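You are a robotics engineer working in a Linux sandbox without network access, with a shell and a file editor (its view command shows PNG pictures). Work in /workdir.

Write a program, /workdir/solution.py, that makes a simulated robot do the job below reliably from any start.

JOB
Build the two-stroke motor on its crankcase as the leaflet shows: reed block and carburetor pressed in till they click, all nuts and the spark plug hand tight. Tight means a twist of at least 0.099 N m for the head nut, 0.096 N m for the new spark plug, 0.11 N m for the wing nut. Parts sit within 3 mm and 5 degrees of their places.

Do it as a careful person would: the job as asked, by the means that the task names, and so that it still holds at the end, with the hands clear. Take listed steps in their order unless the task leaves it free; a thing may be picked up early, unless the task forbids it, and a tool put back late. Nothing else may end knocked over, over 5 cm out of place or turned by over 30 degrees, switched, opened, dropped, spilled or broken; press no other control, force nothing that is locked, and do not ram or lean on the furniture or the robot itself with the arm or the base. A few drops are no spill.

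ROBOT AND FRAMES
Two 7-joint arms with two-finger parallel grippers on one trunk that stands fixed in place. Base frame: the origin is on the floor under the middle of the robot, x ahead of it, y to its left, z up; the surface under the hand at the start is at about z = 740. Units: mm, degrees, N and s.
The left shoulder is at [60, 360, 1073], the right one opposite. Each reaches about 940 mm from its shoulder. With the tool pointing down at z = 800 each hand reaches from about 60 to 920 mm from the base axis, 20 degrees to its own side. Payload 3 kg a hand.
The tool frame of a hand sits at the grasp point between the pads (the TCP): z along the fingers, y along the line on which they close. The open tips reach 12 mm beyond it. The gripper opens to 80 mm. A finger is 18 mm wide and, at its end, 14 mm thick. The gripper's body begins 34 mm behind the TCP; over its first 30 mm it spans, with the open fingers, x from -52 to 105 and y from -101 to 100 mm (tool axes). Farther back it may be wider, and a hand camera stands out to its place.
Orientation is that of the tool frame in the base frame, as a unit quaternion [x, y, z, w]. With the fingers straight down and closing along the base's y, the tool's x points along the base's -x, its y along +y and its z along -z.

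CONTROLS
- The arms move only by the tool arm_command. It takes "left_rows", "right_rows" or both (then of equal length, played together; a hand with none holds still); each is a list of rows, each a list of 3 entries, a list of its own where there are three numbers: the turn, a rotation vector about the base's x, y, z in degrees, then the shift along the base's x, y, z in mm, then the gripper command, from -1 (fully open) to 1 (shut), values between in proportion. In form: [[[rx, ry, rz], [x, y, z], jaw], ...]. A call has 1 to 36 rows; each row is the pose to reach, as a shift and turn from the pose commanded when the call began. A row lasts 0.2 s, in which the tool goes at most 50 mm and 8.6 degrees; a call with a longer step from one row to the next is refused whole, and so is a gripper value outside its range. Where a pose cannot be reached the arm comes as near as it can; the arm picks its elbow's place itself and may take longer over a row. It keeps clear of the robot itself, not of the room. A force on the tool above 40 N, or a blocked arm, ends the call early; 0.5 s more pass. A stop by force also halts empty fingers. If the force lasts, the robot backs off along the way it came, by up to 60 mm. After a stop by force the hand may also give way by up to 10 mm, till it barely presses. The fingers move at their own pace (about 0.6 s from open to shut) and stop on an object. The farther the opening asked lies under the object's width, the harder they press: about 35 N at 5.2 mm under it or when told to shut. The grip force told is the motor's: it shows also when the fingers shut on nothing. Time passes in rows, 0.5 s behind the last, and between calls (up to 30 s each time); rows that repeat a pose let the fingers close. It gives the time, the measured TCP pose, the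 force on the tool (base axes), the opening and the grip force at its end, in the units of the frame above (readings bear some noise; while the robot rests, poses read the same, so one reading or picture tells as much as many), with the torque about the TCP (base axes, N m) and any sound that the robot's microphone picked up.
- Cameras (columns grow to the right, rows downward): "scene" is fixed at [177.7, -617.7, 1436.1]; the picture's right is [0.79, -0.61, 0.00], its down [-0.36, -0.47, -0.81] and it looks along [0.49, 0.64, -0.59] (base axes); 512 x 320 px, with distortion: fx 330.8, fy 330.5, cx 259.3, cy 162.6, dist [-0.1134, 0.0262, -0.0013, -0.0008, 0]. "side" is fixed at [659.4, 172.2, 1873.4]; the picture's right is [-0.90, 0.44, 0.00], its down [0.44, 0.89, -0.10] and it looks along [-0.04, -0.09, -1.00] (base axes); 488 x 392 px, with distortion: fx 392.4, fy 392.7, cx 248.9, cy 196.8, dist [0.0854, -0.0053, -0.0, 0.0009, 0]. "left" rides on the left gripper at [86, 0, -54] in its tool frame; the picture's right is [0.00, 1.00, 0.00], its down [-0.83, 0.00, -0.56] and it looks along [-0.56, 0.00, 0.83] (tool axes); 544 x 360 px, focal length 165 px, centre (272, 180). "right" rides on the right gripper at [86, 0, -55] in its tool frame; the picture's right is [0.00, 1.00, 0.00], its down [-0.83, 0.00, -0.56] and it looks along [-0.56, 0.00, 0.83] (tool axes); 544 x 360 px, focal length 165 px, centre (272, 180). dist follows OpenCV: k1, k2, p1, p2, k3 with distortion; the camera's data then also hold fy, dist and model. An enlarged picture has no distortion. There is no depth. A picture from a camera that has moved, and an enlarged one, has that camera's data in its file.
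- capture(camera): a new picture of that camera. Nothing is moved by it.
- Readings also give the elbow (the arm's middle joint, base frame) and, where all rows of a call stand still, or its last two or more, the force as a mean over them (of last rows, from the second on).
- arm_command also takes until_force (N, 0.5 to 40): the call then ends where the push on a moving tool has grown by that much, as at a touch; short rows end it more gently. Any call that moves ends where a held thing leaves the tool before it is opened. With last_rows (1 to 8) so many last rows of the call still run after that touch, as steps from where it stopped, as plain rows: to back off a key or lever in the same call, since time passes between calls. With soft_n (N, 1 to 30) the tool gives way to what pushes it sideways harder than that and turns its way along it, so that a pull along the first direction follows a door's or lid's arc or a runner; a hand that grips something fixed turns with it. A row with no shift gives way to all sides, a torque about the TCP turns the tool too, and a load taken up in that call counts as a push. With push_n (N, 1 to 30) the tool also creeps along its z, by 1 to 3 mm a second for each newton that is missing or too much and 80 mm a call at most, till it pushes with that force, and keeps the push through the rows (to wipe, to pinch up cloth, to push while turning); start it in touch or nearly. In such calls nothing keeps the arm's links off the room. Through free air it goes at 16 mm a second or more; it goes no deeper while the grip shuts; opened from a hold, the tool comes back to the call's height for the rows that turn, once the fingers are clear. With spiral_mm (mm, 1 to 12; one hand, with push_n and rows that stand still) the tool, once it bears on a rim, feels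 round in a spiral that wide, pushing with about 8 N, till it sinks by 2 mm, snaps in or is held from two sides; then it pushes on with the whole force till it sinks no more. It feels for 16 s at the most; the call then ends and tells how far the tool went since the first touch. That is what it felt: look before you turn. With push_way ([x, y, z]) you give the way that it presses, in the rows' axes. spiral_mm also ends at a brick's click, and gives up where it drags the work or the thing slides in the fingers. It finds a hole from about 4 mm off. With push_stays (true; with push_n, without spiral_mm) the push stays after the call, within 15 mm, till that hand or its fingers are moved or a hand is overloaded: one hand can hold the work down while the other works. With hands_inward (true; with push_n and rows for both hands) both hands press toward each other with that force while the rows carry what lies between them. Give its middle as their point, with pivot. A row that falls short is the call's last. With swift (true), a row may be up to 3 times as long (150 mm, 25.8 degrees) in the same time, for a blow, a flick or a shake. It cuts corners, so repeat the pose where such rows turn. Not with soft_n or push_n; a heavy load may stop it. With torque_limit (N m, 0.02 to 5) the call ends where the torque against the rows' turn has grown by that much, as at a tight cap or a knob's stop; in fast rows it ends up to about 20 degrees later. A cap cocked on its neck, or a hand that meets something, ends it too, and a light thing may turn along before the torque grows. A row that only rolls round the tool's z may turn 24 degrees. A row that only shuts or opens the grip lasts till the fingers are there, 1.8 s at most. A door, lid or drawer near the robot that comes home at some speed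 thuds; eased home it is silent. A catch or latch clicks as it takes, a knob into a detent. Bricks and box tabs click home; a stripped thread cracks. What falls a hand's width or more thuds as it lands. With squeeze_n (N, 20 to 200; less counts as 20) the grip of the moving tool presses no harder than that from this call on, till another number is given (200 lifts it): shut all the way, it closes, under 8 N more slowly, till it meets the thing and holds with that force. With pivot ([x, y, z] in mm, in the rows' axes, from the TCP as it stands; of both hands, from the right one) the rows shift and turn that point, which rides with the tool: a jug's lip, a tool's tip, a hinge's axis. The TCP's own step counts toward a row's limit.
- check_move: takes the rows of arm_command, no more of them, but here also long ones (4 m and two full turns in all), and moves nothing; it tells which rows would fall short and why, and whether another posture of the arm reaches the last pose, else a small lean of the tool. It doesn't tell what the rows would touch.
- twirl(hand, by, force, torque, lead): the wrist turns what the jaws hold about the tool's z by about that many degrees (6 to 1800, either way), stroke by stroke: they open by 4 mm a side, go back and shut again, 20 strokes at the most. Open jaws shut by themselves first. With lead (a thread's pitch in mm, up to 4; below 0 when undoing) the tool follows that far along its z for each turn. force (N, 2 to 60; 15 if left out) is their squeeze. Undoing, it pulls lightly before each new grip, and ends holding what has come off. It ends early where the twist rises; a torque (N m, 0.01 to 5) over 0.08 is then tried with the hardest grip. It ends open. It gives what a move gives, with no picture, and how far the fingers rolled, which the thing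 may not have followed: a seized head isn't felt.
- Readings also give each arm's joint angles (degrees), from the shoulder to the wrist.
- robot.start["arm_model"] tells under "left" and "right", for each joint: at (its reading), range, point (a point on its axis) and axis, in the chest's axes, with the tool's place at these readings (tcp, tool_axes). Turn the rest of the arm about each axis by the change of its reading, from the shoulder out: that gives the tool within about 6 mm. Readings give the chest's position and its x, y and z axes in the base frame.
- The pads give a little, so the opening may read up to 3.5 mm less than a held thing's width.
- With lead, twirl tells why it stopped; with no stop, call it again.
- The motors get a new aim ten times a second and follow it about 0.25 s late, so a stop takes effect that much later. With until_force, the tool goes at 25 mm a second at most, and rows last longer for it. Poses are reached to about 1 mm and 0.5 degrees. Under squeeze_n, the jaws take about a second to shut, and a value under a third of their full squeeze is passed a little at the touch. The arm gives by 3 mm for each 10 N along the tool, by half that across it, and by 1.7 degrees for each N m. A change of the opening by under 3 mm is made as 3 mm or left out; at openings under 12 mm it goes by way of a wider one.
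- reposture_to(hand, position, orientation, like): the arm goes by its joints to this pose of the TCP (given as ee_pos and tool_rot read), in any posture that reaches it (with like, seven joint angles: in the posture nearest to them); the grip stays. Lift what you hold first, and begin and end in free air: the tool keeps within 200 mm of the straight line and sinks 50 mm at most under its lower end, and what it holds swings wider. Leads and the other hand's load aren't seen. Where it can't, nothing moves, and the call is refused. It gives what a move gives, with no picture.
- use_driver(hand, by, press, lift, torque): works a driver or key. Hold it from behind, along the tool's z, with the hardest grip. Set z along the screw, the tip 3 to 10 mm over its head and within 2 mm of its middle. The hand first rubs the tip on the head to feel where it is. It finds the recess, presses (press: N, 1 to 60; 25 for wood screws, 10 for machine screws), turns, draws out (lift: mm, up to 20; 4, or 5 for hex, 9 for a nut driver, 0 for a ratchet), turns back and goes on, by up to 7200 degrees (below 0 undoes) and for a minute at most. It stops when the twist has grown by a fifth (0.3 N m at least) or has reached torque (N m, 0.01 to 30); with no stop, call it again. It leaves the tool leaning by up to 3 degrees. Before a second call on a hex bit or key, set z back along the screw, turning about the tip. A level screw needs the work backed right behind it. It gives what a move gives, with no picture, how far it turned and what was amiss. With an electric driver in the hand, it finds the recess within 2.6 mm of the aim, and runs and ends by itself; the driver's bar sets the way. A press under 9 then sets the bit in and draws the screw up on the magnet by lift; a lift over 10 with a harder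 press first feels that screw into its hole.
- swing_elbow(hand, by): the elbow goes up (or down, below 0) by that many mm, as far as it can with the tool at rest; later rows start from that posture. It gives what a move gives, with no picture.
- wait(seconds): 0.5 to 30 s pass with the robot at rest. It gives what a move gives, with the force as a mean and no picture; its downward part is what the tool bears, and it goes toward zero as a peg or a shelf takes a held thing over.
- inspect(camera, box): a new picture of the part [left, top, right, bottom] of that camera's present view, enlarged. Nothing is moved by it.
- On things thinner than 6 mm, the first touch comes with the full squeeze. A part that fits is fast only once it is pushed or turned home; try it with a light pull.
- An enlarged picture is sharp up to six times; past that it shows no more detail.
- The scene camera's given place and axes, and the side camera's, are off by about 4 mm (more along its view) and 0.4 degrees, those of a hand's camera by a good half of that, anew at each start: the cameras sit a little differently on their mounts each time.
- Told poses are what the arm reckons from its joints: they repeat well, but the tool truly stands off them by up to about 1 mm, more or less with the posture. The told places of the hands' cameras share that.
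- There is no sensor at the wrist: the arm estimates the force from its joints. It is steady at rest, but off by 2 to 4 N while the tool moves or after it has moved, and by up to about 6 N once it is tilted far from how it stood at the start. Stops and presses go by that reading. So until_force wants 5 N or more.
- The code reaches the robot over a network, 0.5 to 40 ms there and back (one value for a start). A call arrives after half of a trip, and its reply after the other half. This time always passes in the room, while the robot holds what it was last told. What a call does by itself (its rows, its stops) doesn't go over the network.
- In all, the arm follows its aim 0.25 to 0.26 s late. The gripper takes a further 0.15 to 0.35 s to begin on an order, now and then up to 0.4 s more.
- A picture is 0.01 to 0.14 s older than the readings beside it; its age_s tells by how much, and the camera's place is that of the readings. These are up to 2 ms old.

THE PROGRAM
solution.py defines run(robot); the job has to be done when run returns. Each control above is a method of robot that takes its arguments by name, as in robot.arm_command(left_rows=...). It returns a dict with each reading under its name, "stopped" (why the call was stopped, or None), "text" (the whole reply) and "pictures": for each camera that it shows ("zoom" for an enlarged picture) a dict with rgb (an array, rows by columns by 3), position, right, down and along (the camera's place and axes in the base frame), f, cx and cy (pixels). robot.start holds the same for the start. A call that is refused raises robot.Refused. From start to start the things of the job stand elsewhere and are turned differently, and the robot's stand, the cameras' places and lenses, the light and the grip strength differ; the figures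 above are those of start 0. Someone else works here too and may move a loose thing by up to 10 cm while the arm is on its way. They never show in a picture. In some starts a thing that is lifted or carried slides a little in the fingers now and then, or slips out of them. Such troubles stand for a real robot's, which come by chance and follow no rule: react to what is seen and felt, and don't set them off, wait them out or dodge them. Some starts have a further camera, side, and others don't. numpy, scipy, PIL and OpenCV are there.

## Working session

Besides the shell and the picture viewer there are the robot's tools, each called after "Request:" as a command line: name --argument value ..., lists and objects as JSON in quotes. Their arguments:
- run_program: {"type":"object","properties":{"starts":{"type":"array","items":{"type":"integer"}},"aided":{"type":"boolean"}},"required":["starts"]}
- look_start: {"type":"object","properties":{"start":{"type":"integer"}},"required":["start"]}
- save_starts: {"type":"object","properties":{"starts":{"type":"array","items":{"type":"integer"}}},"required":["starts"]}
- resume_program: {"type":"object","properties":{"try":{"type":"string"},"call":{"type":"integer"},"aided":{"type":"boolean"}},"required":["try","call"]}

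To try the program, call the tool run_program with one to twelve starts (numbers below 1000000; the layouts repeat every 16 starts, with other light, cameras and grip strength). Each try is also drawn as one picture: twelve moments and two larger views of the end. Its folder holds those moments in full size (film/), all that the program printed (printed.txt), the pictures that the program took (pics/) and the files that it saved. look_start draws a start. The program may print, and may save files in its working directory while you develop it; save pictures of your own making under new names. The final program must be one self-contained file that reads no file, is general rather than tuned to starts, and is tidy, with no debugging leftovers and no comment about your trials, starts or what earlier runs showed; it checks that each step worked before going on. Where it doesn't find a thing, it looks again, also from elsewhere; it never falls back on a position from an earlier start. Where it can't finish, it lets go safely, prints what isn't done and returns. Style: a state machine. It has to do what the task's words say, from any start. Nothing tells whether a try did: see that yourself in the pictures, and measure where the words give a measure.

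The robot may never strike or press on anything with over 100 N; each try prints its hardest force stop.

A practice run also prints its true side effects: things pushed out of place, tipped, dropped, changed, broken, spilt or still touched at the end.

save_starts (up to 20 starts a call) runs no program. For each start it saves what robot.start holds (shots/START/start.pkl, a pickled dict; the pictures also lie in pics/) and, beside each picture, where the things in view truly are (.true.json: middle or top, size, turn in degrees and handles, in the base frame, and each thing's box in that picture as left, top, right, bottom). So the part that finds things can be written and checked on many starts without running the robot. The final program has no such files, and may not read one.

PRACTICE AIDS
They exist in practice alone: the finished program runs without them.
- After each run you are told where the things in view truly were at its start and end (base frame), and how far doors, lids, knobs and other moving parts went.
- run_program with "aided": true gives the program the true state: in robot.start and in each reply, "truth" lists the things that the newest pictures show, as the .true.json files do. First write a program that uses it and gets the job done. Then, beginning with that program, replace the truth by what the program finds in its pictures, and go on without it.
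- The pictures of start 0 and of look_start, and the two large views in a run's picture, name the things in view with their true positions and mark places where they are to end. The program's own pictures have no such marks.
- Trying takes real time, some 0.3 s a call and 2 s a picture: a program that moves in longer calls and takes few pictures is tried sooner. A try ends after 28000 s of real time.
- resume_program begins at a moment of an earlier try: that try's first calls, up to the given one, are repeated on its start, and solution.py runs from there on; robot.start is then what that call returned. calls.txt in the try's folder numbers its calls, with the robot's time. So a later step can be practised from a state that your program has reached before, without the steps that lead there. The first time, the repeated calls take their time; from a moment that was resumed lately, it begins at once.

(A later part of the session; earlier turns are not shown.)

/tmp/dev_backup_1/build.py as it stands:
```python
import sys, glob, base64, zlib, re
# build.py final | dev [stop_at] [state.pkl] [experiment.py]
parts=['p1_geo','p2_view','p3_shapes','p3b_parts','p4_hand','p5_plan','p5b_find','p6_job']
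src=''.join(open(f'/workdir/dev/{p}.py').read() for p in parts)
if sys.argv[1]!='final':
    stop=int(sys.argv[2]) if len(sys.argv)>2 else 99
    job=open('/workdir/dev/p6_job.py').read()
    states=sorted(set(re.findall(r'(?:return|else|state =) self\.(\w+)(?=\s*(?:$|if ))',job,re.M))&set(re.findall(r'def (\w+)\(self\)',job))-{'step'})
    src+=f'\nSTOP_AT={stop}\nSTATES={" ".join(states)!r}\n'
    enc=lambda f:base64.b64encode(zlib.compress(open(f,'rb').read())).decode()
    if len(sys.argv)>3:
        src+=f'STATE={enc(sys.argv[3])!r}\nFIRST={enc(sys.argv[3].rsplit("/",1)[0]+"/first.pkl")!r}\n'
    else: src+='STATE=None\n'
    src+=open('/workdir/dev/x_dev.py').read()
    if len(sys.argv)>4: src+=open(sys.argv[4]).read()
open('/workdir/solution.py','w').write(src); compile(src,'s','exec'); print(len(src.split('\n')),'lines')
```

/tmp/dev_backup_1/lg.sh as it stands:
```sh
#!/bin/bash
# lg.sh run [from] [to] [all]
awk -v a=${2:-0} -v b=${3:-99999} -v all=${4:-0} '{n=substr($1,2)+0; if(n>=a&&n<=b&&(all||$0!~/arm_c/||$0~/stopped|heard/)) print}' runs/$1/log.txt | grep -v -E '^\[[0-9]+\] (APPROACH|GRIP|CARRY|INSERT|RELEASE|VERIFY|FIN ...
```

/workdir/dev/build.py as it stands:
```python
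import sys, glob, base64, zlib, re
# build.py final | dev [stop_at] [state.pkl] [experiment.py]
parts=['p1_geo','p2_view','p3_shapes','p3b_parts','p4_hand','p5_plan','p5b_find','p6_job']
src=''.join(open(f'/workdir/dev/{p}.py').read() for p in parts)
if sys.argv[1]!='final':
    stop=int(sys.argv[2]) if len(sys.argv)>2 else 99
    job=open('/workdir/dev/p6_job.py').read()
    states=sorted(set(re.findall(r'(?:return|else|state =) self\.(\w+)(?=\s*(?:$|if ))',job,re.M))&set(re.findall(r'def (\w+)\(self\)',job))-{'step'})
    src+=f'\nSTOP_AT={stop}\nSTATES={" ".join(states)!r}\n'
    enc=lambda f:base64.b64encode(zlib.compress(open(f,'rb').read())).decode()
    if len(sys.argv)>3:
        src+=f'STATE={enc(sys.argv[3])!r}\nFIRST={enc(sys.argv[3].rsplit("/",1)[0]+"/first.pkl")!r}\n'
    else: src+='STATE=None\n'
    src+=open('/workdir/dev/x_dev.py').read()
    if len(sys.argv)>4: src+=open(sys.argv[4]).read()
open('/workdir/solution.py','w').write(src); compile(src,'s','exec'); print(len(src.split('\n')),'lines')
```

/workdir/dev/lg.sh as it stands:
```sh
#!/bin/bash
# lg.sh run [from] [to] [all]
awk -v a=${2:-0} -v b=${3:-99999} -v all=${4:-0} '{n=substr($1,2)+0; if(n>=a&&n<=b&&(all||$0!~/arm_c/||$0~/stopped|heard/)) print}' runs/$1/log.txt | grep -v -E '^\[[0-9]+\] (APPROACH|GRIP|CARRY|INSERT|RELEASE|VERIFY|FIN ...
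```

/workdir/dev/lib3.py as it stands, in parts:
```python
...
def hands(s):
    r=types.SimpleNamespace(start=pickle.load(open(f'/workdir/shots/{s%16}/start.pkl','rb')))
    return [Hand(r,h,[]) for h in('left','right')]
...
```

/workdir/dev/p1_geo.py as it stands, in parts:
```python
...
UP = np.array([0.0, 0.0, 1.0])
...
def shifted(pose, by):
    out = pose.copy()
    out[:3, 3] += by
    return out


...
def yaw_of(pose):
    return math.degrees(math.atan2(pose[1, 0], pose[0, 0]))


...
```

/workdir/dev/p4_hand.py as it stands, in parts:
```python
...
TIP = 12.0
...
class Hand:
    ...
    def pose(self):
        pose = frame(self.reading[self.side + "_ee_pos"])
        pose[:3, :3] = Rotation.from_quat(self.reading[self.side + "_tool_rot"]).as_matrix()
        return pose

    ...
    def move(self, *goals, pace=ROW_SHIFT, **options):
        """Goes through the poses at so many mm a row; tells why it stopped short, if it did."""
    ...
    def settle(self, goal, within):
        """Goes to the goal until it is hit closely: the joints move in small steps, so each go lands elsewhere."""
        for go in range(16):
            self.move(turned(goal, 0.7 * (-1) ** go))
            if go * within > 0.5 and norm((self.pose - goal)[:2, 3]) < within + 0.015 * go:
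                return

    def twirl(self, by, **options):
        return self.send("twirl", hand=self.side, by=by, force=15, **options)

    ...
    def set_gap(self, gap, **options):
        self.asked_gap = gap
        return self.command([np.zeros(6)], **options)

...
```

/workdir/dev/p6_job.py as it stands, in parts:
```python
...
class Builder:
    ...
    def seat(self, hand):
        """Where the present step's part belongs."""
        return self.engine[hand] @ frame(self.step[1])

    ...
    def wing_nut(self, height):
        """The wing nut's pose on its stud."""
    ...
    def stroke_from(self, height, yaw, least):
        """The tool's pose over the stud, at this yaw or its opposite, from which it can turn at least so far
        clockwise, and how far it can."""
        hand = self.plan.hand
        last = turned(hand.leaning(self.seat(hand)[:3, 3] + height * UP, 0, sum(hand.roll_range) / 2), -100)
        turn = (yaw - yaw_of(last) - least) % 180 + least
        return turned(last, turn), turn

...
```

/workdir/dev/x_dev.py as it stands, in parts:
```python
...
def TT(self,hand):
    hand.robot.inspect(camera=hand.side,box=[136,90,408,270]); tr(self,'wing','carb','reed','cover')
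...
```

```bash
cd /workdir; ls runs | tail -30; ls runs/019_start0 | grep state; python dev/build.py dev 99 runs/019_start0/state_500.pkl
```

```text
016_start0
017_start0
018_start0
019_start0
020_start0
021_start0
022_start0
023_start0
024_start0
025_start0
026_start0
027_start0
028_start0
029_start0
030_start0
031_start0
032_start0
033_start0
034_start0
035_start0
036_start1
036_start10
036_start11
036_start13
036_start2
036_start3
036_start5
036_start8
037_start0
038_start0
state_368.pkl
state_384.pkl
state_409.pkl
state_432.pkl
state_454.pkl
state_476.pkl
state_500.pkl
1797 lines
```

Request:
resume_program --try "019_start0" --call 500 --aided true

```text
start 0: the program ran to its end; ended at 1722 s after 147 calls; force stops 0; side effects: none; picture: runs/039_start0/film.png
truly, at the start (base frame, mm): base gasket middle [676.0, 365.0, 761.0], turned -98.0 degrees; finned cylinder middle [785.0, 240.0, 766.0], turned -101.0 degrees; head gasket middle [659.0, 246.0, 761.0], turned -98.0 degrees; cylinder head middle [776.0, 393.0, 754.0], turned -99.0 degrees; head washer middle [607.0, 390.0, 760.0], turned -98.0 degrees; head washer middle [599.0, 340.0, 760.0], turned -98.0 degrees; head washer middle [592.0, 291.0, 760.0], turned -98.0 degrees; head washer middle [585.0, 241.0, 760.0], turned -98.0 degrees; filter dish middle [754.0, -153.0, 745.0], turned -104.0 degrees; pleated filter middle [804.0, -238.0, 754.0], turned -108.0 degrees; filter cover middle [721.0, -350.0, 745.0], turned -101.0 degrees; head nut middle [603.0, -137.0, 746.0], turned -53.0 degrees; head nut middle [674.0, -187.0, 746.0], turned -42.0 degrees; head nut middle [648.0, -97.0, 746.0], turned -31.0 degrees; head nut middle [614.0, -288.0, 746.0], turned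 -33.0 degrees; new spark plug middle [929.0, -164.0, 789.0], turned -106.0 degrees
truly, at the end (base frame, mm): finned cylinder middle [735.0, 88.0, 848.0], turned -90.0 degrees; head gasket middle [735.0, 80.0, 874.0], turned -90.0 degrees; cylinder head middle [735.0, 80.0, 889.0], turned -90.0 degrees; head washer middle [715.0, 53.0, 901.0], turned 22.0 degrees; head washer middle [755.0, 54.0, 901.0], turned -39.0 degrees; filter dish middle [735.0, -22.0, 889.0], turned -136.0 degrees; filter cover middle [735.0, -22.0, 912.0], turned -43.0 degrees; head nut middle [755.0, 53.0, 909.0], turned -38.0 degrees; head nut middle [755.0, 107.0, 909.0], turned -2.0 degrees; head nut middle [715.0, 107.0, 909.0], turned 33.0 degrees; head nut middle [715.0, 53.0, 909.0], turned -90.0 degrees; new spark plug middle [735.0, 80.0, 926.0], turned -135.0 degrees; reed block middle [735.0, -22.0, 820.0], turned 89.0 degrees; small carburetor middle [735.0, -36.0, 879.0], turned -92.0 degrees; wing nut middle [735.0, -22.0, 926.0], turned -177.0 degrees; gasket board middle [640.0, 309.0, 750.0], turned -98.0 degrees
[647] The motor is built.
```

```bash
cd /workdir; W=330 dev/lg.sh 039_start0 500 | grep -v ' fit ' | tail -70
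```

```text
[501] CHOOSE wing nut 18
[501] plan right 1 (648.61,-375.39,739.08) y-64.3 t0.0 hold (0.00,0.00,17.00) y90.0 t0.0 rock 0.0 yaw 0 rel 7.0 spot False wing nut 31
[510] NOTE before [-0.32 -0.21 16.79] plan [0. 0. 17.]
[512] NOTE held [-0.32 0.11 16.57] slid [0. 0.11 -0.22] [-0.81 -1.19 -0.02] 0.46
[514] NOTE held [-0.36 0.11 16.63] slid [-0.05 -0. 0.06] [0.04 0.05 0.02] 0.41
[517] NOTE held [-0.49 0.12 16.72] slid [-0.13 0.01 0.09] [-0.02 0.06 -0.1 ] 0.45
[519] NOTE first down to 8.22 False
[519] NOTE down to 8.22 of 7.28
[523] NOTE verify [-0.12 -0. 4.86] [-0.61 -0.78 -82.14] 0.39
[523] TRUTH ('head nut', [755.0, 53.0, 909.0], -38.0, 0, [903.0, 915.0]) ('head nut', [755.0, 107.0, 909.0], -2.0, 0, [903.0, 915.0]) ('head nut', [715.0, 107.0, 909.0], 33.0, 0, [903.0, 915.0]) ('head nut', [715.0, 53.0, 909.0], -90.0, 0, [903.0, 915.0]) ('wing nut', [735.0, -22.0, 931.0], -91.0, 0, [922.0, 940.0])
[523] RUN_DOWN wing nut 18
[526] NOTE wing nut [-0.63 0.16 5.09] -90.19 0.54
[532] NOTE wing nut [-0.43 0.32 4.9 ] -11.47 0.46
[532] NOTE turned by 101.28
[540] NOTE wing nut [-0.22 0.43 4.39] -12.33 0.46
[540] NOTE turned by 180.86
[548] NOTE wing nut [-0.89 0.34 4.12] -11.81 0.43
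[548] NOTE turned by 179.48
[556] NOTE wing nut [-0.7 0.43 3.72] -11.14 0.44
[556] NOTE turned by 179.33
[564] NOTE wing nut [-0.62 0.58 3.16] -11.7 0.45
[564] NOTE turned by 180.56
[572] NOTE wing nut [-0.93 0.56 2.99] -11.62 0.45
[572] NOTE turned by 179.92
[580] NOTE wing nut [-1.04 0.36 2.44] -11.81 0.46
[580] NOTE turned by 180.19
[588] NOTE wing nut [-0.64 0.59 1.97] -11.93 0.43
[588] NOTE turned by 180.12
[596] NOTE wing nut [-0.68 0.55 1.69] -12.12 0.44
[596] NOTE turned by 180.19
[604] NOTE wing nut [-0.45 0.51 1.28] -11.74 0.46
[604] NOTE turned by 179.62
[612] NOTE wing nut [-0.49 0.51 0.8 ] -12.08 0.47
[612] NOTE turned by 180.33
[621] NOTE wing nut [-1.02 0.47 0.55] -12.03 0.41
[621] NOTE turned by 179.95
[628] arm_c r 2 [735.5, -21.4, 951.7] F [-1.0, -0.8, 1.3] M [-0.26, -0.02, 0.03] gap 8.6 0.1 t 1687.5 stopped in row 2 (right hand): the held thing left the tool
[629] NOTE wing nut [-0.39 0.59 0.11] 2.71 0.48
[629] NOTE turned by 165.27
[629] TIGHTEN wing nut 18
[632] NOTE wing nut [0.19 -0.18 0.09] 2.72 0.53
[635] NOTE wing nut [0.16 -0.1 0.2 ] 2.71 0.55
[640] twirl r 0 {'by': 24, 'force': 15, 'torque': 0.16} [735.0, -21.3, 934.0] F [0.2, -1.5, 1.3] M [-0.03, 0.07, -0.02] gap 47.0 0.0 t 1711.3 fingers rolled: 1.0 strokes: 2 stopped: the twist at the wrist rose to the torque asked for
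[642] TRUTH ('filter cover', [735.0, -22.0, 912.0], -43.0, 0, [907.0, 917.0]) ('reed block', [735.0, -22.0, 820.0], 89.0, 0, [800.0, 841.0]) ('small carburetor', [735.0, -36.0, 879.0], -92.0, 0, [831.0, 926.0]) ('wing nut', [735.0, -22.0, 926.0], -177.0, 0, [917.0, 935.0])
[645] NOTE verify [0.03 -0.01 0.49] [0.23 0.2 -87.11] 0.55
[645] TRUTH ('head nut', [755.0, 53.0, 909.0], -38.0, 0, [903.0, 915.0]) ('head nut', [755.0, 107.0, 909.0], -2.0, 0, [903.0, 915.0]) ('head nut', [715.0, 107.0, 909.0], 33.0, 0, [903.0, 915.0]) ('head nut', [715.0, 53.0, 909.0], -90.0, 0, [903.0, 915.0]) ('wing nut', [735.0, -22.0, 926.0], -177.0, 0, [917.0, 935.0])
[645] CHOOSE 19
[645] FINISH 19
[647] PRINT The motor is built.
[647] END 294
```

```bash
cd /workdir; W=260 dev/lg.sh 039_start0 612 647 1 | grep -v ' fit ' | tail -70; ls runs/039_start0 | head -30
```

```text
[612] NOTE wing nut [-0.49 0.51 0.8 ] -12.08 0.47
[612] NOTE turned by 180.33
[613] arm_c r 21 [735.1, -22.0, 950.4] F [0.2, -0.6, 0.1] M [-0.21, 0.18, 0.14] gap 9.0 0.1 t 1659.4 
[614] arm_c r 4 [735.6, -22.3, 950.5] F [-0.3, -0.9, 0.4] M [-0.03, 0.0, 0.05] gap 9.0 0.1 t 1660.7 
[615] arm_c r 1 [735.8, -21.1, 950.1] F [-0.1, -1.1, -0.1] M [-0.08, 0.09, -0.09] gap 9.0 0.0 t 1661.5 
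[616] arm_c r 1 [735.3, -21.2, 950.9] F [0.4, -1.1, -0.1] M [0.04, 0.01, 0.08] gap 9.0 0.0 t 1662.2 
[617] arm_c r 4 {'until_force': 6} [734.8, -21.8, 940.1] F [0.0, -1.3, 1.1] M [-0.26, 0.11, -0.02] gap 9.0 0.0 t 1663.6 
[618] arm_c r 21 [734.8, -21.7, 939.7] F [0.4, -0.1, 0.4] M [-0.22, 0.27, 0.0] gap 9.0 1.0 t 1668.3 
[619] arm_c r 4 [734.9, -21.8, 939.6] F [-0.5, -0.7, 0.4] M [-0.13, 0.1, -0.01] gap 9.0 0.6 t 1669.7 
[620] arm_c r 2 [734.9, -21.7, 951.9] F [-0.3, 0.6, 0.5] M [-0.31, -0.02, -0.05] gap 9.0 0.0 t 1670.6 
[621] NOTE wing nut [-1.02 0.47 0.55] -12.03 0.41
[621] NOTE turned by 179.95
[622] arm_c r 21 [735.5, -21.8, 950.7] F [-0.3, -1.8, 1.6] M [-0.1, 0.25, 0.04] gap 9.0 0.0 t 1675.5 
[623] arm_c r 4 [734.8, -21.6, 950.5] F [0.5, -0.7, 0.7] M [-0.09, 0.02, 0.03] gap 9.0 0.1 t 1676.9 
[624] arm_c r 1 [734.9, -21.7, 950.2] F [0.2, -1.3, 0.4] M [-0.03, -0.05, 0.15] gap 9.0 0.1 t 1677.7 
[625] arm_c r 4 {'until_force': 6} [735.4, -21.6, 939.7] F [0.3, -2.0, 1.1] M [-0.21, 0.09, -0.05] gap 9.0 0.2 t 1679.0 
[626] arm_c r 22 [735.0, -21.6, 939.6] F [0.2, -1.3, 0.2] M [-0.09, 0.16, -0.02] gap 12.5 0.1 t 1684.6 
[627] arm_c r 2 [734.6, -21.4, 939.4] F [0.5, -2.0, 1.4] M [0.0, 0.02, 0.24] gap 9.9 20.8 t 1686.1 
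[628] arm_c r 2 [735.5, -21.4, 951.7] F [-1.0, -0.8, 1.3] M [-0.26, -0.02, 0.03] gap 8.6 0.1 t 1687.5 stopped in row 2 (right hand): the held thing left the tool
[629] NOTE wing nut [-0.39 0.59 0.11] 2.71 0.48
[629] NOTE turned by 165.27
[629] TIGHTEN wing nut 18
[630] arm_c r 16 [735.3, -21.8, 950.1] F [-1.2, -0.7, 1.3] M [-0.14, -0.17, -0.02] gap 8.6 0.1 t 1691.6 
[631] arm_c r 1 [735.3, -21.7, 950.1] F [-1.3, -0.7, 1.2] M [-0.13, -0.17, -0.01] gap 41.6 0.0 t 1692.7 
[632] NOTE wing nut [0.19 -0.18 0.09] 2.72 0.53
[633] arm_c r 1 [735.3, -21.8, 950.1] F [-1.3, -0.6, 1.2] M [-0.13, -0.17, -0.02] gap 41.6 0.0 t 1693.7 
[634] arm_c r 5 {'until_force': 8} [734.9, -22.0, 933.6] F [-0.4, -1.3, 0.5] M [-0.01, 0.01, -0.06] gap 41.6 0.0 t 1695.2 
[635] NOTE wing nut [0.16 -0.1 0.2 ] 2.71 0.55
[636] arm_c r 1 [735.0, -21.9, 934.1] F [-0.2, -1.3, 0.5] M [-0.05, -0.12, -0.06] gap 41.6 0.2 t 1696.1 
[637] arm_c r 1 [735.0, -22.1, 934.0] F [-0.3, -0.9, 1.0] M [-0.02, 0.06, 0.09] gap 41.6 0.1 t 1696.9 
[638] arm_c r 1 [735.1, -22.2, 933.9] F [-0.6, -0.5, 0.6] M [-0.2, 0.01, -0.22] gap 41.6 0.1 t 1697.6 
[639] arm_c r 1 [735.0, -21.7, 934.9] F [-0.3, -1.1, 1.6] M [0.05, 0.1, -0.15] gap 41.6 0.0 t 1698.4 
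[640] twirl r 0 {'by': 24, 'force': 15, 'torque': 0.16} [735.0, -21.3, 934.0] F [0.2, -1.5, 1.3] M [-0.03, 0.07, -0.02] gap 47.0 0.0 t 1711.3 fingers rolled: 1.0 strokes: 2 stopped: the twist at the wrist rose to the torque asked for
[641] arm_c r 1 [735.0, -21.3, 934.1] F [0.2, -1.5, 1.4] M [-0.03, 0.07, -0.01] gap 41.9 0.0 t 1712.3 
[642] TRUTH ('filter cover', [735.0, -22.0, 912.0], -43.0, 0, [907.0, 917.0]) ('reed block', [735.0, -22.0, 820.0], 89.0, 0, [800.0, 841.0]) ('small carburetor', [735.0, -36.0, 879.0], -92.0, 0, [831.0, 926.0]) ('wing nut', [735.0, -22.0, 926.0], -177.0, 0, [9
[643] arm_c r 1 [735.0, -21.3, 973.9] F [-0.1, -1.2, 0.5] M [0.1, 0.07, -0.06] gap 41.9 0.2 t 1713.8 
[644] arm_c r 1 [735.0, -21.4, 974.9] F [0.1, -1.2, 0.3] M [0.05, 0.13, -0.08] gap 80.0 0.1 t 1715.8 
[645] NOTE verify [0.03 -0.01 0.49] [0.23 0.2 -87.11] 0.55
[645] TRUTH ('head nut', [755.0, 53.0, 909.0], -38.0, 0, [903.0, 915.0]) ('head nut', [755.0, 107.0, 909.0], -2.0, 0, [903.0, 915.0]) ('head nut', [715.0, 107.0, 909.0], 33.0, 0, [903.0, 915.0]) ('head nut', [715.0, 53.0, 909.0], -90.0, 0, [903.0, 915.0]) ('wi
[645] CHOOSE 19
[645] FINISH 19
[646] arm_c l 3 [390.1, 329.8, 1112.9] F [-0.3, -1.0, -0.3] M [0.04, -0.15, -0.1] gap 80.0 0.0 t 1717.3 
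[647] arm_c r 19 [389.1, -330.3, 1113.2] F [0.1, -0.2, 0.0] M [-0.2, 0.08, -0.06] gap 80.0 0.0 t 1721.8 
[647] PRINT The motor is built.
[647] END 294
calls.txt
f001_503_approa.jpg
f002_507_grip.jpg
f003_509_grip.jpg
f004_512_study_.jpg
f005_514_study_.jpg
f006_515_regist.jpg
f007_517_study_.jpg
f008_523_seen_o.jpg
f009_526_wing_n.jpg
f010_532_wing_n.jpg
f011_540_wing_n.jpg
f012_548_wing_n.jpg
f013_556_wing_n.jpg
f014_564_wing_n.jpg
f015_572_wing_n.jpg
f016_580_wing_n.jpg
f017_588_wing_n.jpg
f018_596_wing_n.jpg
f019_604_wing_n.jpg
f020_612_wing_n.jpg
f021_621_wing_n.jpg
f022_629_wing_n.jpg
f023_632_wing_n.jpg
f024_635_wing_n.jpg
f025_645_seen_o.jpg
film
film.png
first.pkl
log.txt
```

```bash
cd /workdir; for r in 036_start3 036_start8 036_start2 036_start10; do echo == $r; grep -E "wing nut'|twirl|heard|NOTE" runs/$r/log.txt | tail -32 | sed -E "s/\('head nut'[^)]*\)//g; s/ +/ /g" | cut -c1-260; done | head -120
```

```text
== 036_start3
[462] NOTE held [-0.05 0.09 13.57] slid [-0.48 0.09 0.06] [-0.2 -0.78 0. ] 0.76
[464] NOTE held [ 0.06 0.11 13.46] slid [ 0.11 0.02 -0.11] [-0.04 -0.14 -0. ] 0.67
[467] NOTE held [ 0.02 0.12 13.5 ] slid [-0.04 0.01 0.04] [-0.09 -0.14 0. ] 0.7
[469] NOTE first down to 6.21 False
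[470] NOTE down to -0.59 of 0.0
[475] NOTE verify [-0.04 -0.18 -0.44] [0.15 0.24 0. ] 0.74
[481] NOTE before [ 0.15 -0.32 16.83] plan [ 0. 0. 17.]
[484] NOTE held [ 0.22 0.33 16.44] slid [ 0.07 0.33 -0.39] [-1.52 -1.17 -0.64] 0.46
[486] NOTE held [ 0.13 0.2 16.59] slid [-0.09 -0.13 0.15] [0.51 0.3 0.58] 0.46
[489] NOTE held [ 0.24 0.17 16.52] slid [ 0.11 -0.03 -0.07] [0.22 0.12 0.57] 0.51
[491] NOTE first down to 8.15 False
[491] NOTE down to 8.15 of 7.48
[493] NOTE wing nut [-0.73 -0.14 4.85] 91.49 0.54
[568] NOTE wing nut [-0.18 -0.51 0.26] 166.24 0.52
[568] NOTE off [ 0.9 -0.17] -3.2 4
[569] twirl r 0 {'by': 55, 'force': 15, 'torque': 0.16, 'lead': 0.8} [735.8, -20.8, 934.0] F [-0.1, -0.2, -1.8] M [-0.02, -0.21, -0.05] gap 45.9 0.0 t 1599.0 stops so far: 1, the hardest at 40 N fingers rolled: 55.0 strokes: 1
[572] NOTE wing nut [-0.34 -0.42 0.18] -68.34 0.47
[572] NOTE off [ 0.65 -0.29] -2.83 4
[573] twirl r 0 {'by': 55, 'force': 15, 'torque': 0.16, 'lead': 0.8} [735.6, -20.9, 935.1] F [5.6, 0.3, -2.1] M [0.09, -0.34, -0.02] gap 30.4 18.7 t 1605.9 heard: pop stops so far: 1, the hardest at 40 N fingers rolled: 38.0 strokes: 1 stopped: it has come off
[574] arm_c r 1 [735.4, -21.0, 935.0] F [-2.2, -0.4, -2.9] M [0.02, -0.5, -0.03] gap 42.2 0.0 t 1606.8 heard: snap stops so far: 1, the hardest at 40 N
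[577] NOTE wing nut [ 0.87 -0.07 0.23] -105.91 0.52
[579] NOTE wing nut [ 0.76 -0.38 0.23] -106.08 0.49
[581] NOTE wing nut [ 0.69 -0.05 0.28] -106.14 0.5
[581] NOTE off [-0.57 -0.01] -0.04 2
[582] twirl r 0 {'by': 55, 'force': 15, 'torque': 0.16, 'lead': 0.8} [736.0, -22.0, 934.2] F [0.2, -2.7, -2.2] M [0.29, -0.2, -0.01] gap 46.9 0.0 t 1623.5 stops so far: 1, the hardest at 40 N fingers rolled: 55.0 strokes: 1
[585] NOTE wing nut [ 0.43 -0.48 0.04] 18.86 0.55
[585] NOTE off [0.85 0.01] 0.06 4
[586] twirl r 0 {'by': 55, 'force': 15, 'torque': 0.16, 'lead': 0.8} [735.6, -20.7, 934.2] F [-0.2, -0.8, -1.6] M [0.14, -0.28, -0.02] gap 46.9 0.1 t 1633.5 stops so far: 1, the hardest at 40 N fingers rolled: 55.0 strokes: 1
[589] NOTE wing nut [-0.09 -0.56 0.12] -35.0 0.53
[589] NOTE off [ 0.78 -0.02] 1.25 4
[590] twirl r 0 {'by': 55, 'force': 15, 'torque': 0.16, 'lead': 0.8} [735.9, -20.9, 935.0] F [-0.2, -1.3, -1.0] M [0.01, -0.34, 0.02] gap 46.9 0.1 t 1649.9 stops so far: 1, the hardest at 40 N fingers rolled: 25.0 strokes: 2 stopped: the twist at the wrist ros
[599] NOTE verify [-0.01 0. -0.24] [ 0.23 -0.18 0.18] 0.36
== 036_start8
[474] NOTE held [ 0.66 0.18 16.25] slid [ 0.32 0.18 -0.42] [-0.42 -1.15 -0.33] 0.5
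[476] NOTE held [ 0.68 0.1 16.26] slid [ 0.02 -0.08 0.01] [ 0.37 -0.02 0.52] 0.5
[479] NOTE held [ 0.69 0.08 16.26] slid [ 0.01 -0.01 0. ] [-0.07 0.12 -0.09] 0.54
[481] NOTE first down to 8.22 False
[481] NOTE down to 8.22 of 7.74
[483] NOTE wing nut [-0.82 0.1 5.06] 90.16 0.54
[558] NOTE wing nut [-0.35 -0.44 0.53] 167.32 0.52
[560] NOTE wing nut [-0.5 -0.54 0.28] 167.34 0.54
[560] NOTE off [0.34 0.26] -0.0 3
[561] twirl r 0 {'by': 55, 'force': 15, 'torque': 0.16, 'lead': 0.8} [734.8, -22.0, 932.9] F [-1.0, -0.6, -0.3] M [-0.02, -0.21, 0.07] gap 47.1 0.1 t 1593.3 fingers rolled: 55.0 strokes: 1
[564] NOTE wing nut [-0.63 -0.2 0.29] -67.96 0.5
[566] NOTE wing nut [-0.81 0. 0.28] -67.67 0.51
[568] NOTE wing nut [-0.88 -0.14 0.24] -67.79 0.51
[568] NOTE off [0.31 0.22] -0.05 2
[569] twirl r 0 {'by': 55, 'force': 15, 'torque': 0.16, 'lead': 0.8} [734.7, -21.6, 933.9] F [-1.3, -1.3, 1.0] M [0.04, -0.25, 0.07] gap 47.1 0.1 t 1603.7 fingers rolled: 55.0 strokes: 1
[573] NOTE wing nut [ 0.27 -0.33 0.39] -122.61 0.48
[573] NOTE off [ 0.23 -0.01] 0.16 4
[574] twirl r 0 {'by': 55, 'force': 15, 'torque': 0.16, 'lead': 0.8} [735.0, -22.3, 933.8] F [-2.4, 0.3, -0.8] M [-0.04, -0.45, 0.04] gap 47.1 0.1 t 1618.7 fingers rolled: 55.0 strokes: 1
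[577] NOTE wing nut [-0.16 -0.41 0.16] 2.24 0.58
[579] NOTE wing nut [-0.16 -0.45 0.15] 2.29 0.59
[581] NOTE wing nut [-0.17 -0.58 -0.03] 2.3 0.58
[583] NOTE wing nut [-0.14 -0.71 -0.06] 2.15 0.57
[585] NOTE wing nut [-0.4 -0.38 0.22] 2.34 0.58
[585] NOTE off [-0.8 0.1] 0.39 0
[586] twirl r 0 {'by': 55, 'force': 15, 'torque': 0.16, 'lead': 0.8} [734.5, -22.1, 933.2] F [-0.9, -0.5, -0.5] M [-0.08, -0.19, 0.17] gap 30.0 17.4 t 1631.8 fingers rolled: 55.0 strokes: 1 stopped: it has come off its thread and is still held
[589] NOTE wing nut [-0.83 -0.39 0.08] -51.69 0.59
[591] NOTE wing nut [-1.1 -0.28 0.15] -52.12 0.58
[593] NOTE wing nut [-0.96 -0.16 0.02] -51.45 0.58
[595] NOTE wing nut [-1.04 -0.57 -0.06] -51.55 0.59
[595] NOTE off [ 0.38 -0.19] -0.09 1
[596] twirl r 0 {'by': 55, 'force': 15, 'torque': 0.16, 'lead': 0.8} [734.4, -22.0, 934.5] F [-0.7, 0.4, 0.3] M [-0.21, -0.13, 0.07] gap 47.1 0.0 t 1649.4 fingers rolled: 2.0 strokes: 2 stopped: the twist at the wrist rose to the torque asked for
[605] NOTE verify [ 0.03 0.06 -1. ] [-0.03 -0.69 1.17] 0.33
== 036_start2
[814] NOTE off [ 0.34 -0.25] -0.42 0
[815] twirl r 0 {'by': 55, 'force': 15, 'torque': 0.16, 'lead': 0.8} [734.9, -22.9, 932.4] F [-0.2, 1.2, 0.2] M [0.11, 0.15, -0.11] gap 12.2 27.9 t 2003.8 fingers rolled: 38.0 strokes: 1 stopped: the grip shut on nothing
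[819] NOTE wing nut [0.28 0.59 0.41] 132.81 0.26
[821] NOTE wing nut [-0.24 0.48 0.39] 143.0 0.3
[823] NOTE wing nut [-0.3 0.37 0.66] 158.85 0.29
[825] NOTE wing nut [-0.36 0.6 0.56] 179.37 0.45
[827] NOTE wing nut [-0.47 0.38 0.64] -170.85 0.49
[827] NOTE off [-0.31 -0.03] 10.12 0
[828] twirl r 0 {'by': 55, 'force': 15, 'torque': 0.16, 'lead': 0.8} [736.0, -20.3, 932.3] F [0.3, -0.4, -0.4] M [0.19, -0.08, -0.17] gap 12.2 27.6 t 2032.6 fingers rolled: 19.0 strokes: 1 stopped: the grip shut on nothing
[831] NOTE wing nut [-0.1 0.64 0.52] -46.48 0.29
[833] NOTE wing nut [-0.3 0.32 0.47] -37.77 0.23
[835] NOTE wing nut [0.5 0.62 0.36] -52.76 0.27
[837] NOTE wing nut [-0.07 0.36 0.44] -69.66 0.27
[839] NOTE wing nut [0.15 0.76 0.43] -77.24 0.25
[839] NOTE off [-0.1 0.95] -7.64 0
[840] twirl r 0 {'by': 55, 'force': 15, 'torque': 0.16, 'lead': 0.8} [736.1, -22.5, 934.6] F [0.6, -0.1, -0.1] M [0.2, 0.12, 0.01] gap 20.1 0.1 t 2048.8 fingers rolled: 55.0 strokes: 1
[844] NOTE wing nut [-0.75 0.13 0.58] -147.32 0.27
[846] NOTE wing nut [-0.78 0.39 0.55] -167.73 0.37
[848] NOTE wing nut [-0.66 0.01 0.61] 168.82 0.54
[850] NOTE wing nut [-0.56 0.5 0.81] 168.73 0.52
[850] NOTE off [-0.8 -0.03] 0.42 1
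[851] twirl r 0 {'by': 55, 'force': 15, 'torque': 0.16, 'lead': 0.8} [734.8, -22.0, 934.7] F [0.2, -1.3, -0.5] M [0.28, 0.04, -0.09] gap 46.2 0.0 t 2069.4 fingers rolled: 55.0 strokes: 1
[854] NOTE wing nut [-0.53 0.22 0.74] -48.38 0.52
[856] NOTE wing nut [-0.17 0.15 0.7 ] -48.34 0.54
[856] NOTE off [-0.42 0.28] 0.08 3
[857] twirl r 0 {'by': 55, 'force': 15, 'torque': 0.16, 'lead': 0.8} [735.5, -21.6, 934.4] F [0.4, -0.1, 0.0] M [0.34, -0.05, -0.11] gap 46.2 0.1 t 2079.8 fingers rolled: 55.0 strokes: 1
[861] NOTE wing nut [-1.22 0.98 0.37] -80.2 0.25
[863] NOTE wing nut [-0.97 0.32 0.6 ] -56.91 0.34
[865] NOTE wing nut [-0.56 0.28 0.64] -37.82 0.53
[867] NOTE wing nut [-0.77 0.38 0.69] -37.83 0.54
[867] NOTE off [0.64 0.14] -0.14 1
[868] twirl r 0 {'by': 55, 'force': 15, 'torque': 0.16, 'lead': 0.8} [734.9, -22.3, 934.5] F [0.3, 0.7, -0.6] M [-0.01, -0.08, -0.08] gap 46.2 0.1 t 2098.0 fingers rolled: 55.0 strokes: 1
== 036_start10
[843] NOTE wing nut [-0.1 0.81 0.47] 42.45 0.25
[845] NOTE wing nut [0.22 0.74 0.46] 61.99 0.24
[847] NOTE wing nut [-0.46 1.03 0.36] 82.28 0.26
[849] NOTE wing nut [0.05 0.52 0.88] 94.93 0.43
[851] NOTE wing nut [-0.09 0.32 0.83] 95.22 0.45
[851] NOTE off [-0.22 -0.22] 0.29 0
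[852] twirl r 0 {'by': 55, 'force': 15, 'torque': 0.16, 'lead': 0.8} [733.9, -21.6, 934.2] F [0.7, -0.2, -0.2] M [0.08, 0.23, -0.01] gap 46.7 0.1 t 2019.1 fingers rolled: 55.0 strokes: 1
[855] NOTE wing nut [0.07 0.84 0.48] 54.98 0.33
[857] NOTE wing nut [-0.45 0.56 0.31] 61.87 0.34
[859] NOTE wing nut [-0.12 0.77 0.64] 65.95 0.38
[861] NOTE wing nut [0.11 0.36 0.75] 65.63 0.4
[863] NOTE wing nut [-0.3 0.85 0.59] 66.28 0.39
[863] NOTE off [-0.84 -0.25] 0.41 0
[864] twirl r 0 {'by': 55, 'force': 15, 'torque': 0.16, 'lead': 0.8} [735.1, -21.2, 931.3] F [2.0, -1.2, -1.6] M [0.11, 0.37, -0.09] gap 12.2 29.3 t 2043.7 fingers rolled: 38.0 strokes: 1 stopped: the grip shut on nothing
[867] NOTE wing nut [-0.51 0.61 0.49] 57.44 0.15
[869] NOTE wing nut [-0.93 0.64 0.43] 79.04 0.2
[871] NOTE wing nut [-0.24 0.55 0.39] 98.61 0.3
[873] NOTE wing nut [-0.46 0.2 0.34] 115.56 0.39
[875] NOTE wing nut [-0.65 -0.29 0.45] 123.42 0.4
[875] NOTE off [-0.55 0.78] 7.54 0
```

```bash
cd /workdir; for r in 036_start3 036_start8 028_start0 029_start0 030_start0 031_start0 032_start0 033_start0 034_start0 035_start0; do echo == $r; grep -E "TRUTH" runs/$r/log.txt | grep -E "carb|wing" | tail -4 | sed -E "s/\('head nut'[^)]*\)//g; s/ +/ /g" | cut -c1-330; done; ls runs/036_start8/film
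```

```text
== 036_start3
== 036_start8
== 028_start0
[526] TRUTH ('reed block', [735.0, -22.0, 821.0], 90.0, 0, [800.0, 841.0]) ('small carburetor', [735.0, -36.0, 879.0], -90.0, 0, [831.0, 927.0]) ('wing nut', [735.0, -22.0, 927.0], -11.0, 0, [918.0, 936.0])
[551] TRUTH ('reed block', [735.0, -22.0, 821.0], 90.0, 0, [800.0, 841.0]) ('small carburetor', [735.0, -36.0, 879.0], -90.0, 0, [831.0, 927.0]) ('wing nut', [735.0, -22.0, 927.0], 171.0, 0, [918.0, 936.0])
[576] TRUTH ('reed block', [735.0, -22.0, 821.0], 90.0, 0, [800.0, 841.0]) ('small carburetor', [735.0, -36.0, 879.0], -90.0, 0, [831.0, 927.0]) ('wing nut', [735.0, -22.0, 926.0], -8.0, 0, [917.0, 935.0])
[592] TRUTH ('reed block', [735.0, -21.0, 821.0], 89.0, 0, [800.0, 841.0]) ('small carburetor', [734.0, -36.0, 879.0], -91.0, 0, [831.0, 927.0]) ('wing nut', [735.0, -21.0, 926.0], -68.0, 0, [917.0, 935.0])
== 029_start0
== 030_start0
== 031_start0
== 032_start0
== 033_start0
== 034_start0
== 035_start0
00_0s.png
01_28s.png
02_91s.png
03_151s.png
04_192s.png
05_242s.png
06_339s.png
07_519s.png
08_790s.png
09_1032s.png
10_1455s.png
11_1662s.png
```

```bash
cd /workdir; ls runs/039_start0/*.pkl; cat > dev/e1.py <<'EOF'
def EXPERIMENT(self):
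    import types
    hand=self.hands[1]; self.plan=types.SimpleNamespace(hand=hand); hand.set_gap(42)
    def go(by,**kw):
        hand.move(shifted(hand.pose,(self.seat(hand)[2,3]+22+TIP-hand.pose[2,3])*UP))
        nut=self.wing_nut(0)
        start,_=self.stroke_from(6+TIP,yaw_of(nut)+90,45)
        hand.move(shifted(start,(hand.pose-start)[2,3]*UP))
        hand.move(start,pace=4,until_force=8)
        start[:2,3]=self.wing_nut(0)[:2,3]
        hand.settle(start,0.25)
        hand.twirl(by,**kw); hand.set_gap(42); TT(self,hand)
    go(24,torque=0.16,lead=0.8)
    go(24,torque=0.16)
    for t in (0.05,0.08,0.11,0.14,0.18,0.24,0.35):
        go(-12,torque=t)
    go(-20,torque=0.5)
    go(24,torque=0.16)
    go(24,torque=0.16)
    go(24,torque=0.16)
    return None
EOF
python dev/build.py dev 99 runs/039_start0/state_645.pkl dev/e1.py
```

```text
runs/039_start0/first.pkl
runs/039_start0/state_501.pkl
runs/039_start0/state_645.pkl
runs/039_start0/views.pkl
1818 lines
```

Request:
resume_program --try "039_start0" --call 645 --aided true

```text
start 0: the program ran to its end; ended at 1944 s after 185 calls; force stops 0; side effects: none; picture: runs/040_start0/film.png
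truly, at the start (base frame, mm): base gasket middle [676.0, 365.0, 761.0], turned -98.0 degrees; finned cylinder middle [785.0, 240.0, 766.0], turned -101.0 degrees; head gasket middle [659.0, 246.0, 761.0], turned -98.0 degrees; cylinder head middle [776.0, 393.0, 754.0], turned -99.0 degrees; head washer middle [607.0, 390.0, 760.0], turned -98.0 degrees; head washer middle [599.0, 340.0, 760.0], turned -98.0 degrees; head washer middle [592.0, 291.0, 760.0], turned -98.0 degrees; head washer middle [585.0, 241.0, 760.0], turned -98.0 degrees; filter dish middle [754.0, -153.0, 745.0], turned -104.0 degrees; pleated filter middle [804.0, -238.0, 754.0], turned -108.0 degrees; filter cover middle [721.0, -350.0, 745.0], turned -101.0 degrees; head nut middle [603.0, -137.0, 746.0], turned -53.0 degrees; head nut middle [674.0, -187.0, 746.0], turned -42.0 degrees; head nut middle [648.0, -97.0, 746.0], turned -31.0 degrees; head nut middle [614.0, -288.0, 746.0], turned -33.0 degrees; new spark plug middle [929.0, -164.0, 789.0], turned -106.0 degrees
truly, at the end (base frame, mm): base gasket middle [735.0, 80.0, 821.0], turned -90.0 degrees; finned cylinder middle [735.0, 88.0, 848.0], turned -90.0 degrees; head gasket middle [735.0, 80.0, 874.0], turned -90.0 degrees; cylinder head middle [735.0, 80.0, 889.0], turned -90.0 degrees; head washer middle [755.0, 107.0, 901.0], turned 6.0 degrees; head washer middle [715.0, 53.0, 901.0], turned 22.0 degrees; head washer middle [715.0, 108.0, 901.0], turned -24.0 degrees; filter dish middle [736.0, -22.0, 889.0], turned -139.0 degrees; pleated filter middle [736.0, -22.0, 900.0], turned -98.0 degrees; filter cover middle [735.0, -22.0, 912.0], turned -48.0 degrees; head nut middle [755.0, 53.0, 909.0], turned -38.0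 degrees; head nut middle [755.0, 107.0, 909.0], turned -2.0 degrees; head nut middle [715.0, 107.0, 909.0], turned 33.0 degrees; head nut middle [715.0, 53.0, 909.0], turned -90.0 degrees; new spark plug middle [735.0, 80.0, 926.0], turned -135.0 degrees; reed block middle [735.0, -22.0, 821.0], turned 88.0 degrees
```

```bash
cd /workdir; grep -E "twirl|TRUTH|NOTE|PRINT" runs/040_start0/log.txt | sed -E "s/\('filter cover'[^)]*\)//g; s/ +/ /g" | cut -c1-290
```

```text
[649] NOTE wing nut [-0.2 -0.68 -0.11] -25.45 0.54
[652] NOTE wing nut [ 0.22 -0.21 0.23] -25.43 0.52
[657] twirl r 0 {'by': 24, 'force': 15, 'torque': 0.16, 'lead': 0.8} [735.0, -21.9, 933.8] F [0.5, -0.6, -0.2] M [-0.15, 0.12, -0.14] gap 47.0 0.0 t 1723.2 fingers rolled: 24.0 strokes: 1
[659] TRUTH ('reed block', [735.0, -22.0, 821.0], 88.0, 0, [800.0, 841.0])
[661] NOTE wing nut [-0.85 -0.89 -0.05] -48.57 0.47
[664] NOTE wing nut [-0.17 -0.04 0.02] -49.15 0.56
[670] twirl r 0 {'by': 24, 'force': 15, 'torque': 0.16} [734.9, -21.8, 934.4] F [1.5, -1.4, 1.3] M [0.04, 0.34, -0.06] gap 47.0 0.0 t 1745.0 fingers rolled: 1.0 strokes: 2 stopped: the twist at the wrist rose to the torque asked for
[672] TRUTH 
[674] NOTE wing nut [0.06 0.09 0.42] -64.71 0.49
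[677] NOTE wing nut [-0.26 0.01 0.08] -64.56 0.48
[684] twirl r 0 {'by': -12, 'force': 15, 'torque': 0.05} [734.8, -21.6, 934.3] F [-0.2, -1.0, 0.0] M [-0.05, 0.19, 0.09] gap 47.0 0.0 t 1766.6 fingers rolled: 0.0 strokes: 2 stopped: the twist at the wrist rose to the torque asked for
[686] TRUTH ('reed block', [735.0, -22.0, 821.0], 88.0, 0, [800.0, 841.0]) ('small carburetor', [734.0, -36.0, 879.0], -93.0, 0, [831.0, 926.0])
[688] NOTE wing nut [-0.45 -0.34 0.07] -63.43 0.51
[691] NOTE wing nut [-0.26 -0.03 0.01] -63.94 0.48
[696] twirl r 0 {'by': -12, 'force': 15, 'torque': 0.08} [734.7, -21.9, 933.9] F [0.2, -1.6, 0.3] M [0.15, 0.15, -0.08] gap 47.0 0.1 t 1787.7 fingers rolled: -1.0 strokes: 2 stopped: the twist at the wrist rose to the torque asked for
[698] TRUTH 
[700] NOTE wing nut [-0.32 -0.21 0.15] -61.96 0.48
[703] NOTE wing nut [-0.35 0.04 0.01] -61.78 0.47
[716] twirl r 0 {'by': -12, 'force': 15, 'torque': 0.11} [734.7, -21.7, 934.0] F [-0.5, -0.9, 1.4] M [-0.13, -0.08, 0.04] gap 47.0 0.1 t 1814.7 fingers rolled: -1.0 strokes: 2 stopped: the twist at the wrist rose to the torque asked for
[718] TRUTH ('reed block', [735.0, -22.0, 821.0], 88.0, 0, [800.0, 841.0])
[720] NOTE wing nut [-0.56 -0.4 0.08] -58.0 0.48
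[723] NOTE wing nut [-0.36 0.02 0.01] -58.72 0.49
[728] twirl r 0 {'by': -12, 'force': 15, 'torque': 0.14} [734.9, -21.6, 933.8] F [-0.2, -0.3, 0.6] M [-0.24, 0.06, 0.07] gap 47.0 0.0 t 1828.3 fingers rolled: -12.0 strokes: 1
[730] TRUTH ('reed block', [735.0, -22.0, 821.0], 88.0, 0, [800.0, 841.0])
[732] NOTE wing nut [-0.47 0.76 0.37] -46.5 0.49
[735] NOTE wing nut [0.05 0.09 0.13] -46.54 0.55
[743] twirl r 0 {'by': -12, 'force': 15, 'torque': 0.18} [735.3, -21.4, 933.8] F [-0.1, -1.9, 0.3] M [-0.15, 0.17, -0.13] gap 46.1 0.0 t 1844.4 fingers rolled: -12.0 strokes: 1
[745] TRUTH ('reed block', [735.0, -22.0, 821.0], 88.0, 0, [800.0, 841.0]) ('small carburetor', [734.0, -36.0, 879.0], -93.0, 0, [831.0, 926.0])
[747] NOTE wing nut [-0.07 -0.54 0.06] -34.57 0.52
[750] NOTE wing nut [-0.01 -0.39 0.19] -34.37 0.55
[755] twirl r 0 {'by': -12, 'force': 15, 'torque': 0.24} [734.8, -22.1, 933.3] F [-0.2, -1.3, 0.3] M [-0.06, 0.19, 0.14] gap 47.0 0.1 t 1857.4 fingers rolled: -12.0 strokes: 1
[757] TRUTH ('reed block', [735.0, -22.0, 821.0], 88.0, 0, [800.0, 841.0]) ('small carburetor', [734.0, -36.0, 879.0], -93.0, 0, [831.0, 926.0]) ('wing nut', [735.0, -22.0, 926.0], 157.0, 0, [917.0, 935.0])
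[759] NOTE wing nut [-0.32 -1.32 -0.13] -21.76 0.52
[762] NOTE wing nut [-0.02 0.2 0.38] -22.46 0.53
[769] twirl r 0 {'by': -12, 'force': 15, 'torque': 0.35} [735.0, -21.5, 933.7] F [-0.1, -1.0, 1.3] M [-0.01, 0.23, -0.03] gap 47.0 0.0 t 1872.1 fingers rolled: -12.0 strokes: 1
[771] TRUTH ('reed block', [735.0, -22.0, 821.0], 88.0, 0, [800.0, 841.0]) ('small carburetor', [734.0, -36.0, 879.0], -93.0, 0, [831.0, 926.0]) ('wing nut', [735.0, -22.0, 926.0], 169.0, 0, [917.0, 935.0])
[773] NOTE wing nut [-0.24 -1.31 -0.2 ] -10.11 0.54
[776] NOTE wing nut [ 0.17 -0.02 0.04] -10.76 0.55
[784] twirl r 0 {'by': -20, 'force': 15, 'torque': 0.5} [734.9, -21.7, 934.0] F [-0.3, -1.2, 1.6] M [-0.1, 0.08, -0.06] gap 47.0 0.2 t 1887.5 fingers rolled: -20.0 strokes: 1
[786] TRUTH ('reed block', [735.0, -22.0, 821.0], 88.0, 0, [800.0, 841.0]) ('small carburetor', [734.0, -36.0, 879.0], -93.0, 0, [831.0, 926.0]) ('wing nut', [735.0, -22.0, 926.0], -171.0, 0, [917.0, 935.0])
[788] NOTE wing nut [ 0.36 -1.28 -0.22] 7.85 0.55
[791] NOTE wing nut [ 0.14 -0.24 -0.07] 8.91 0.56
[796] twirl r 0 {'by': 24, 'force': 15, 'torque': 0.16} [734.9, -21.8, 933.7] F [0.2, -1.8, 0.4] M [-0.14, 0.09, -0.09] gap 47.0 0.0 t 1902.0 fingers rolled: 24.0 strokes: 1
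[798] TRUTH ('reed block', [735.0, -22.0, 821.0], 88.0, 0, [800.0, 841.0]) ('small carburetor', [734.0, -36.0, 879.0], -93.0, 0, [831.0, 926.0]) ('wing nut', [735.0, -22.0, 926.0], 165.0, 0, [917.0, 935.0])
[800] NOTE wing nut [-0.36 -0.88 -0.35] -15.29 0.55
[803] NOTE wing nut [ 0. -0.49 0.01] -15.07 0.57
[812] twirl r 0 {'by': 24, 'force': 15, 'torque': 0.16} [734.6, -22.0, 933.8] F [-0.8, -1.4, 0.6] M [0.07, -0.06, 0.0] gap 30.1 17.2 t 1917.7 fingers rolled: 24.0 strokes: 1 stopped: it has come off its thread and is still held
[814] TRUTH ('reed block', [735.0, -22.0, 821.0], 88.0, 0, [800.0, 841.0])
[816] NOTE wing nut [-1.06 -1.21 -0.24] -37.98 0.5
[819] NOTE wing nut [0.11 0.3 0.29] -38.62 0.54
[828] twirl r 0 {'by': 24, 'force': 15, 'torque': 0.16} [735.1, -21.5, 934.1] F [-0.1, -2.0, 0.0] M [0.0, -0.02, -0.18] gap 47.0 0.1 t 1943.3 fingers rolled: 14.0 strokes: 2 stopped: the twist at the wrist rose to the torque asked for
[830] TRUTH 
```

```bash
cd /workdir; sed -n '620,648p' runs/039_start0/calls.txt | cut -c1-200; echo; sed -n '620,648p' runs/040_start0/calls.txt | cut -c1-200; diff <(head -645 runs/039_start0/calls.txt) <(head -645 runs/040_start0/calls.txt) | head; ls runs/040_start0 runs/040_start0/pics | head -20; head -5 runs/040_start0/log.txt | cut -c1-300
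```

```text
620 1670.6 s arm_command
621 1670.6 s inspect
622 1675.5 s arm_command
623 1676.9 s arm_command
624 1677.7 s arm_command
625 1679.0 s arm_command
626 1684.6 s arm_command
627 1686.1 s arm_command
628 1687.5 s arm_command
629 1687.6 s inspect
630 1691.6 s arm_command
631 1692.7 s arm_command
632 1692.8 s inspect
633 1693.7 s arm_command
634 1695.2 s arm_command
635 1695.3 s inspect
636 1696.1 s arm_command
637 1696.9 s arm_command
638 1697.6 s arm_command
639 1698.4 s arm_command
640 1711.3 s twirl
641 1712.3 s arm_command
642 1712.3 s inspect
643 1713.8 s arm_command
644 1715.8 s arm_command
645 1715.8 s inspect
646 1717.3 s arm_command
647 1721.8 s arm_command

620 1670.7 s arm_command
621 1670.8 s inspect
622 1675.7 s arm_command
623 1677.0 s arm_command
624 1677.8 s arm_command
625 1679.1 s arm_command
626 1684.6 s arm_command
627 1685.6 s arm_command
628 1686.6 s arm_command
629 1686.6 s inspect
630 1690.6 s arm_command
631 1691.8 s arm_command
632 1691.8 s inspect
633 1692.7 s arm_command
634 1694.3 s arm_command
635 1694.3 s inspect
636 1695.2 s arm_command
637 1695.9 s arm_command
638 1696.7 s arm_command
639 1697.4 s arm_command
640 1704.4 s twirl
641 1705.3 s arm_command
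642 1705.4 s inspect
643 1706.1 s arm_command
644 1707.3 s arm_command
645 1707.3 s inspect
646 1708.4 s wait
647 1709.6 s arm_command
648 1710.5 s arm_command
513,625c513,625
< 513 1478.5 s arm_command
< 514 1478.5 s inspect
< 515 1478.8 s inspect
< 516 1480.0 s arm_command
< 517 1480.0 s inspect
< 518 1481.2 s arm_command
< 519 1483.0 s arm_command
< 520 1484.1 s arm_command
< 521 1485.5 s arm_command
runs/040_start0:
calls.txt
f001_649_wing_n.jpg
f002_652_wing_n.jpg
f003_661_wing_n.jpg
f004_664_wing_n.jpg
f005_674_wing_n.jpg
f006_677_wing_n.jpg
f007_688_wing_n.jpg
f008_691_wing_n.jpg
f009_700_wing_n.jpg
f010_703_wing_n.jpg
f011_720_wing_n.jpg
f012_723_wing_n.jpg
f013_732_wing_n.jpg
f014_735_wing_n.jpg
f015_747_wing_n.jpg
f016_750_wing_n.jpg
f017_759_wing_n.jpg
f018_762_wing_n.jpg
[647]     arm_c r 1  [734.5, -22.2, 973.7] F [-0.1, -0.8, 0.1] M [-0.19, 0.11, 0.17] gap 41.9 0.0 t 1709.6 
[648]     arm_c r 1  [735.0, -21.6, 949.9] F [0.4, -1.8, 0.7] M [-0.08, 0.14, 0.01] gap 41.9 0.0 t 1710.5 
[649]   fit 1 wing_nut WING_NUT (734.89,-22.36,915.84) y-25.5 t0.0 moved [-0.2   0.32 -0.11  0.   -0.    1.31] [0.54]
[649]   NOTE wing nut [-0.2  -0.68 -0.11] -25.45 0.54
[650]     arm_c r 1  [735.3, -21.4, 949.9] F [0.8, -1.0, 0.6] M [-0.15, 0.26, -0.02] gap 41.9 0.1 t 1711.4 
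```

```bash
cd /workdir; cat dev/sv.py | head -30; python dev/sv.py 039_start0 /tmp/a.png 3 1.0 612 621 629 632 635 645
```

```text
# sv.py run out cols scale n1 n2 ... : montage of the stored views
exec(open('/workdir/dev/lib3.py').read())
run='/workdir/runs/'+sys.argv[1]; L=load_views(run); cols=int(sys.argv[3]); sc=float(sys.argv[4]); ims=[]
for a in sys.argv[5:]:
    ns=[n for n in L if int(a.split('-')[0])<=n<=int(a.split('-')[-1])]
    for n in ns:
        im=cv2.imdecode(np.frombuffer(L[n][3]['jpg'],np.uint8),1)
        im=cv2.resize(im,(int(544*sc),int(360*sc)),interpolation=cv2.INTER_AREA)[::-1,::-1].copy()
        cv2.putText(im,str(n),(3,14),0,0.5,(0,255,255),1); ims.append(im)
while len(ims)%cols: ims.append(np.zeros_like(ims[0]))
cv2.imwrite(sys.argv[2],np.vstack([np.hstack(ims[i:i+cols]) for i in range(0,len(ims),cols)]))
```

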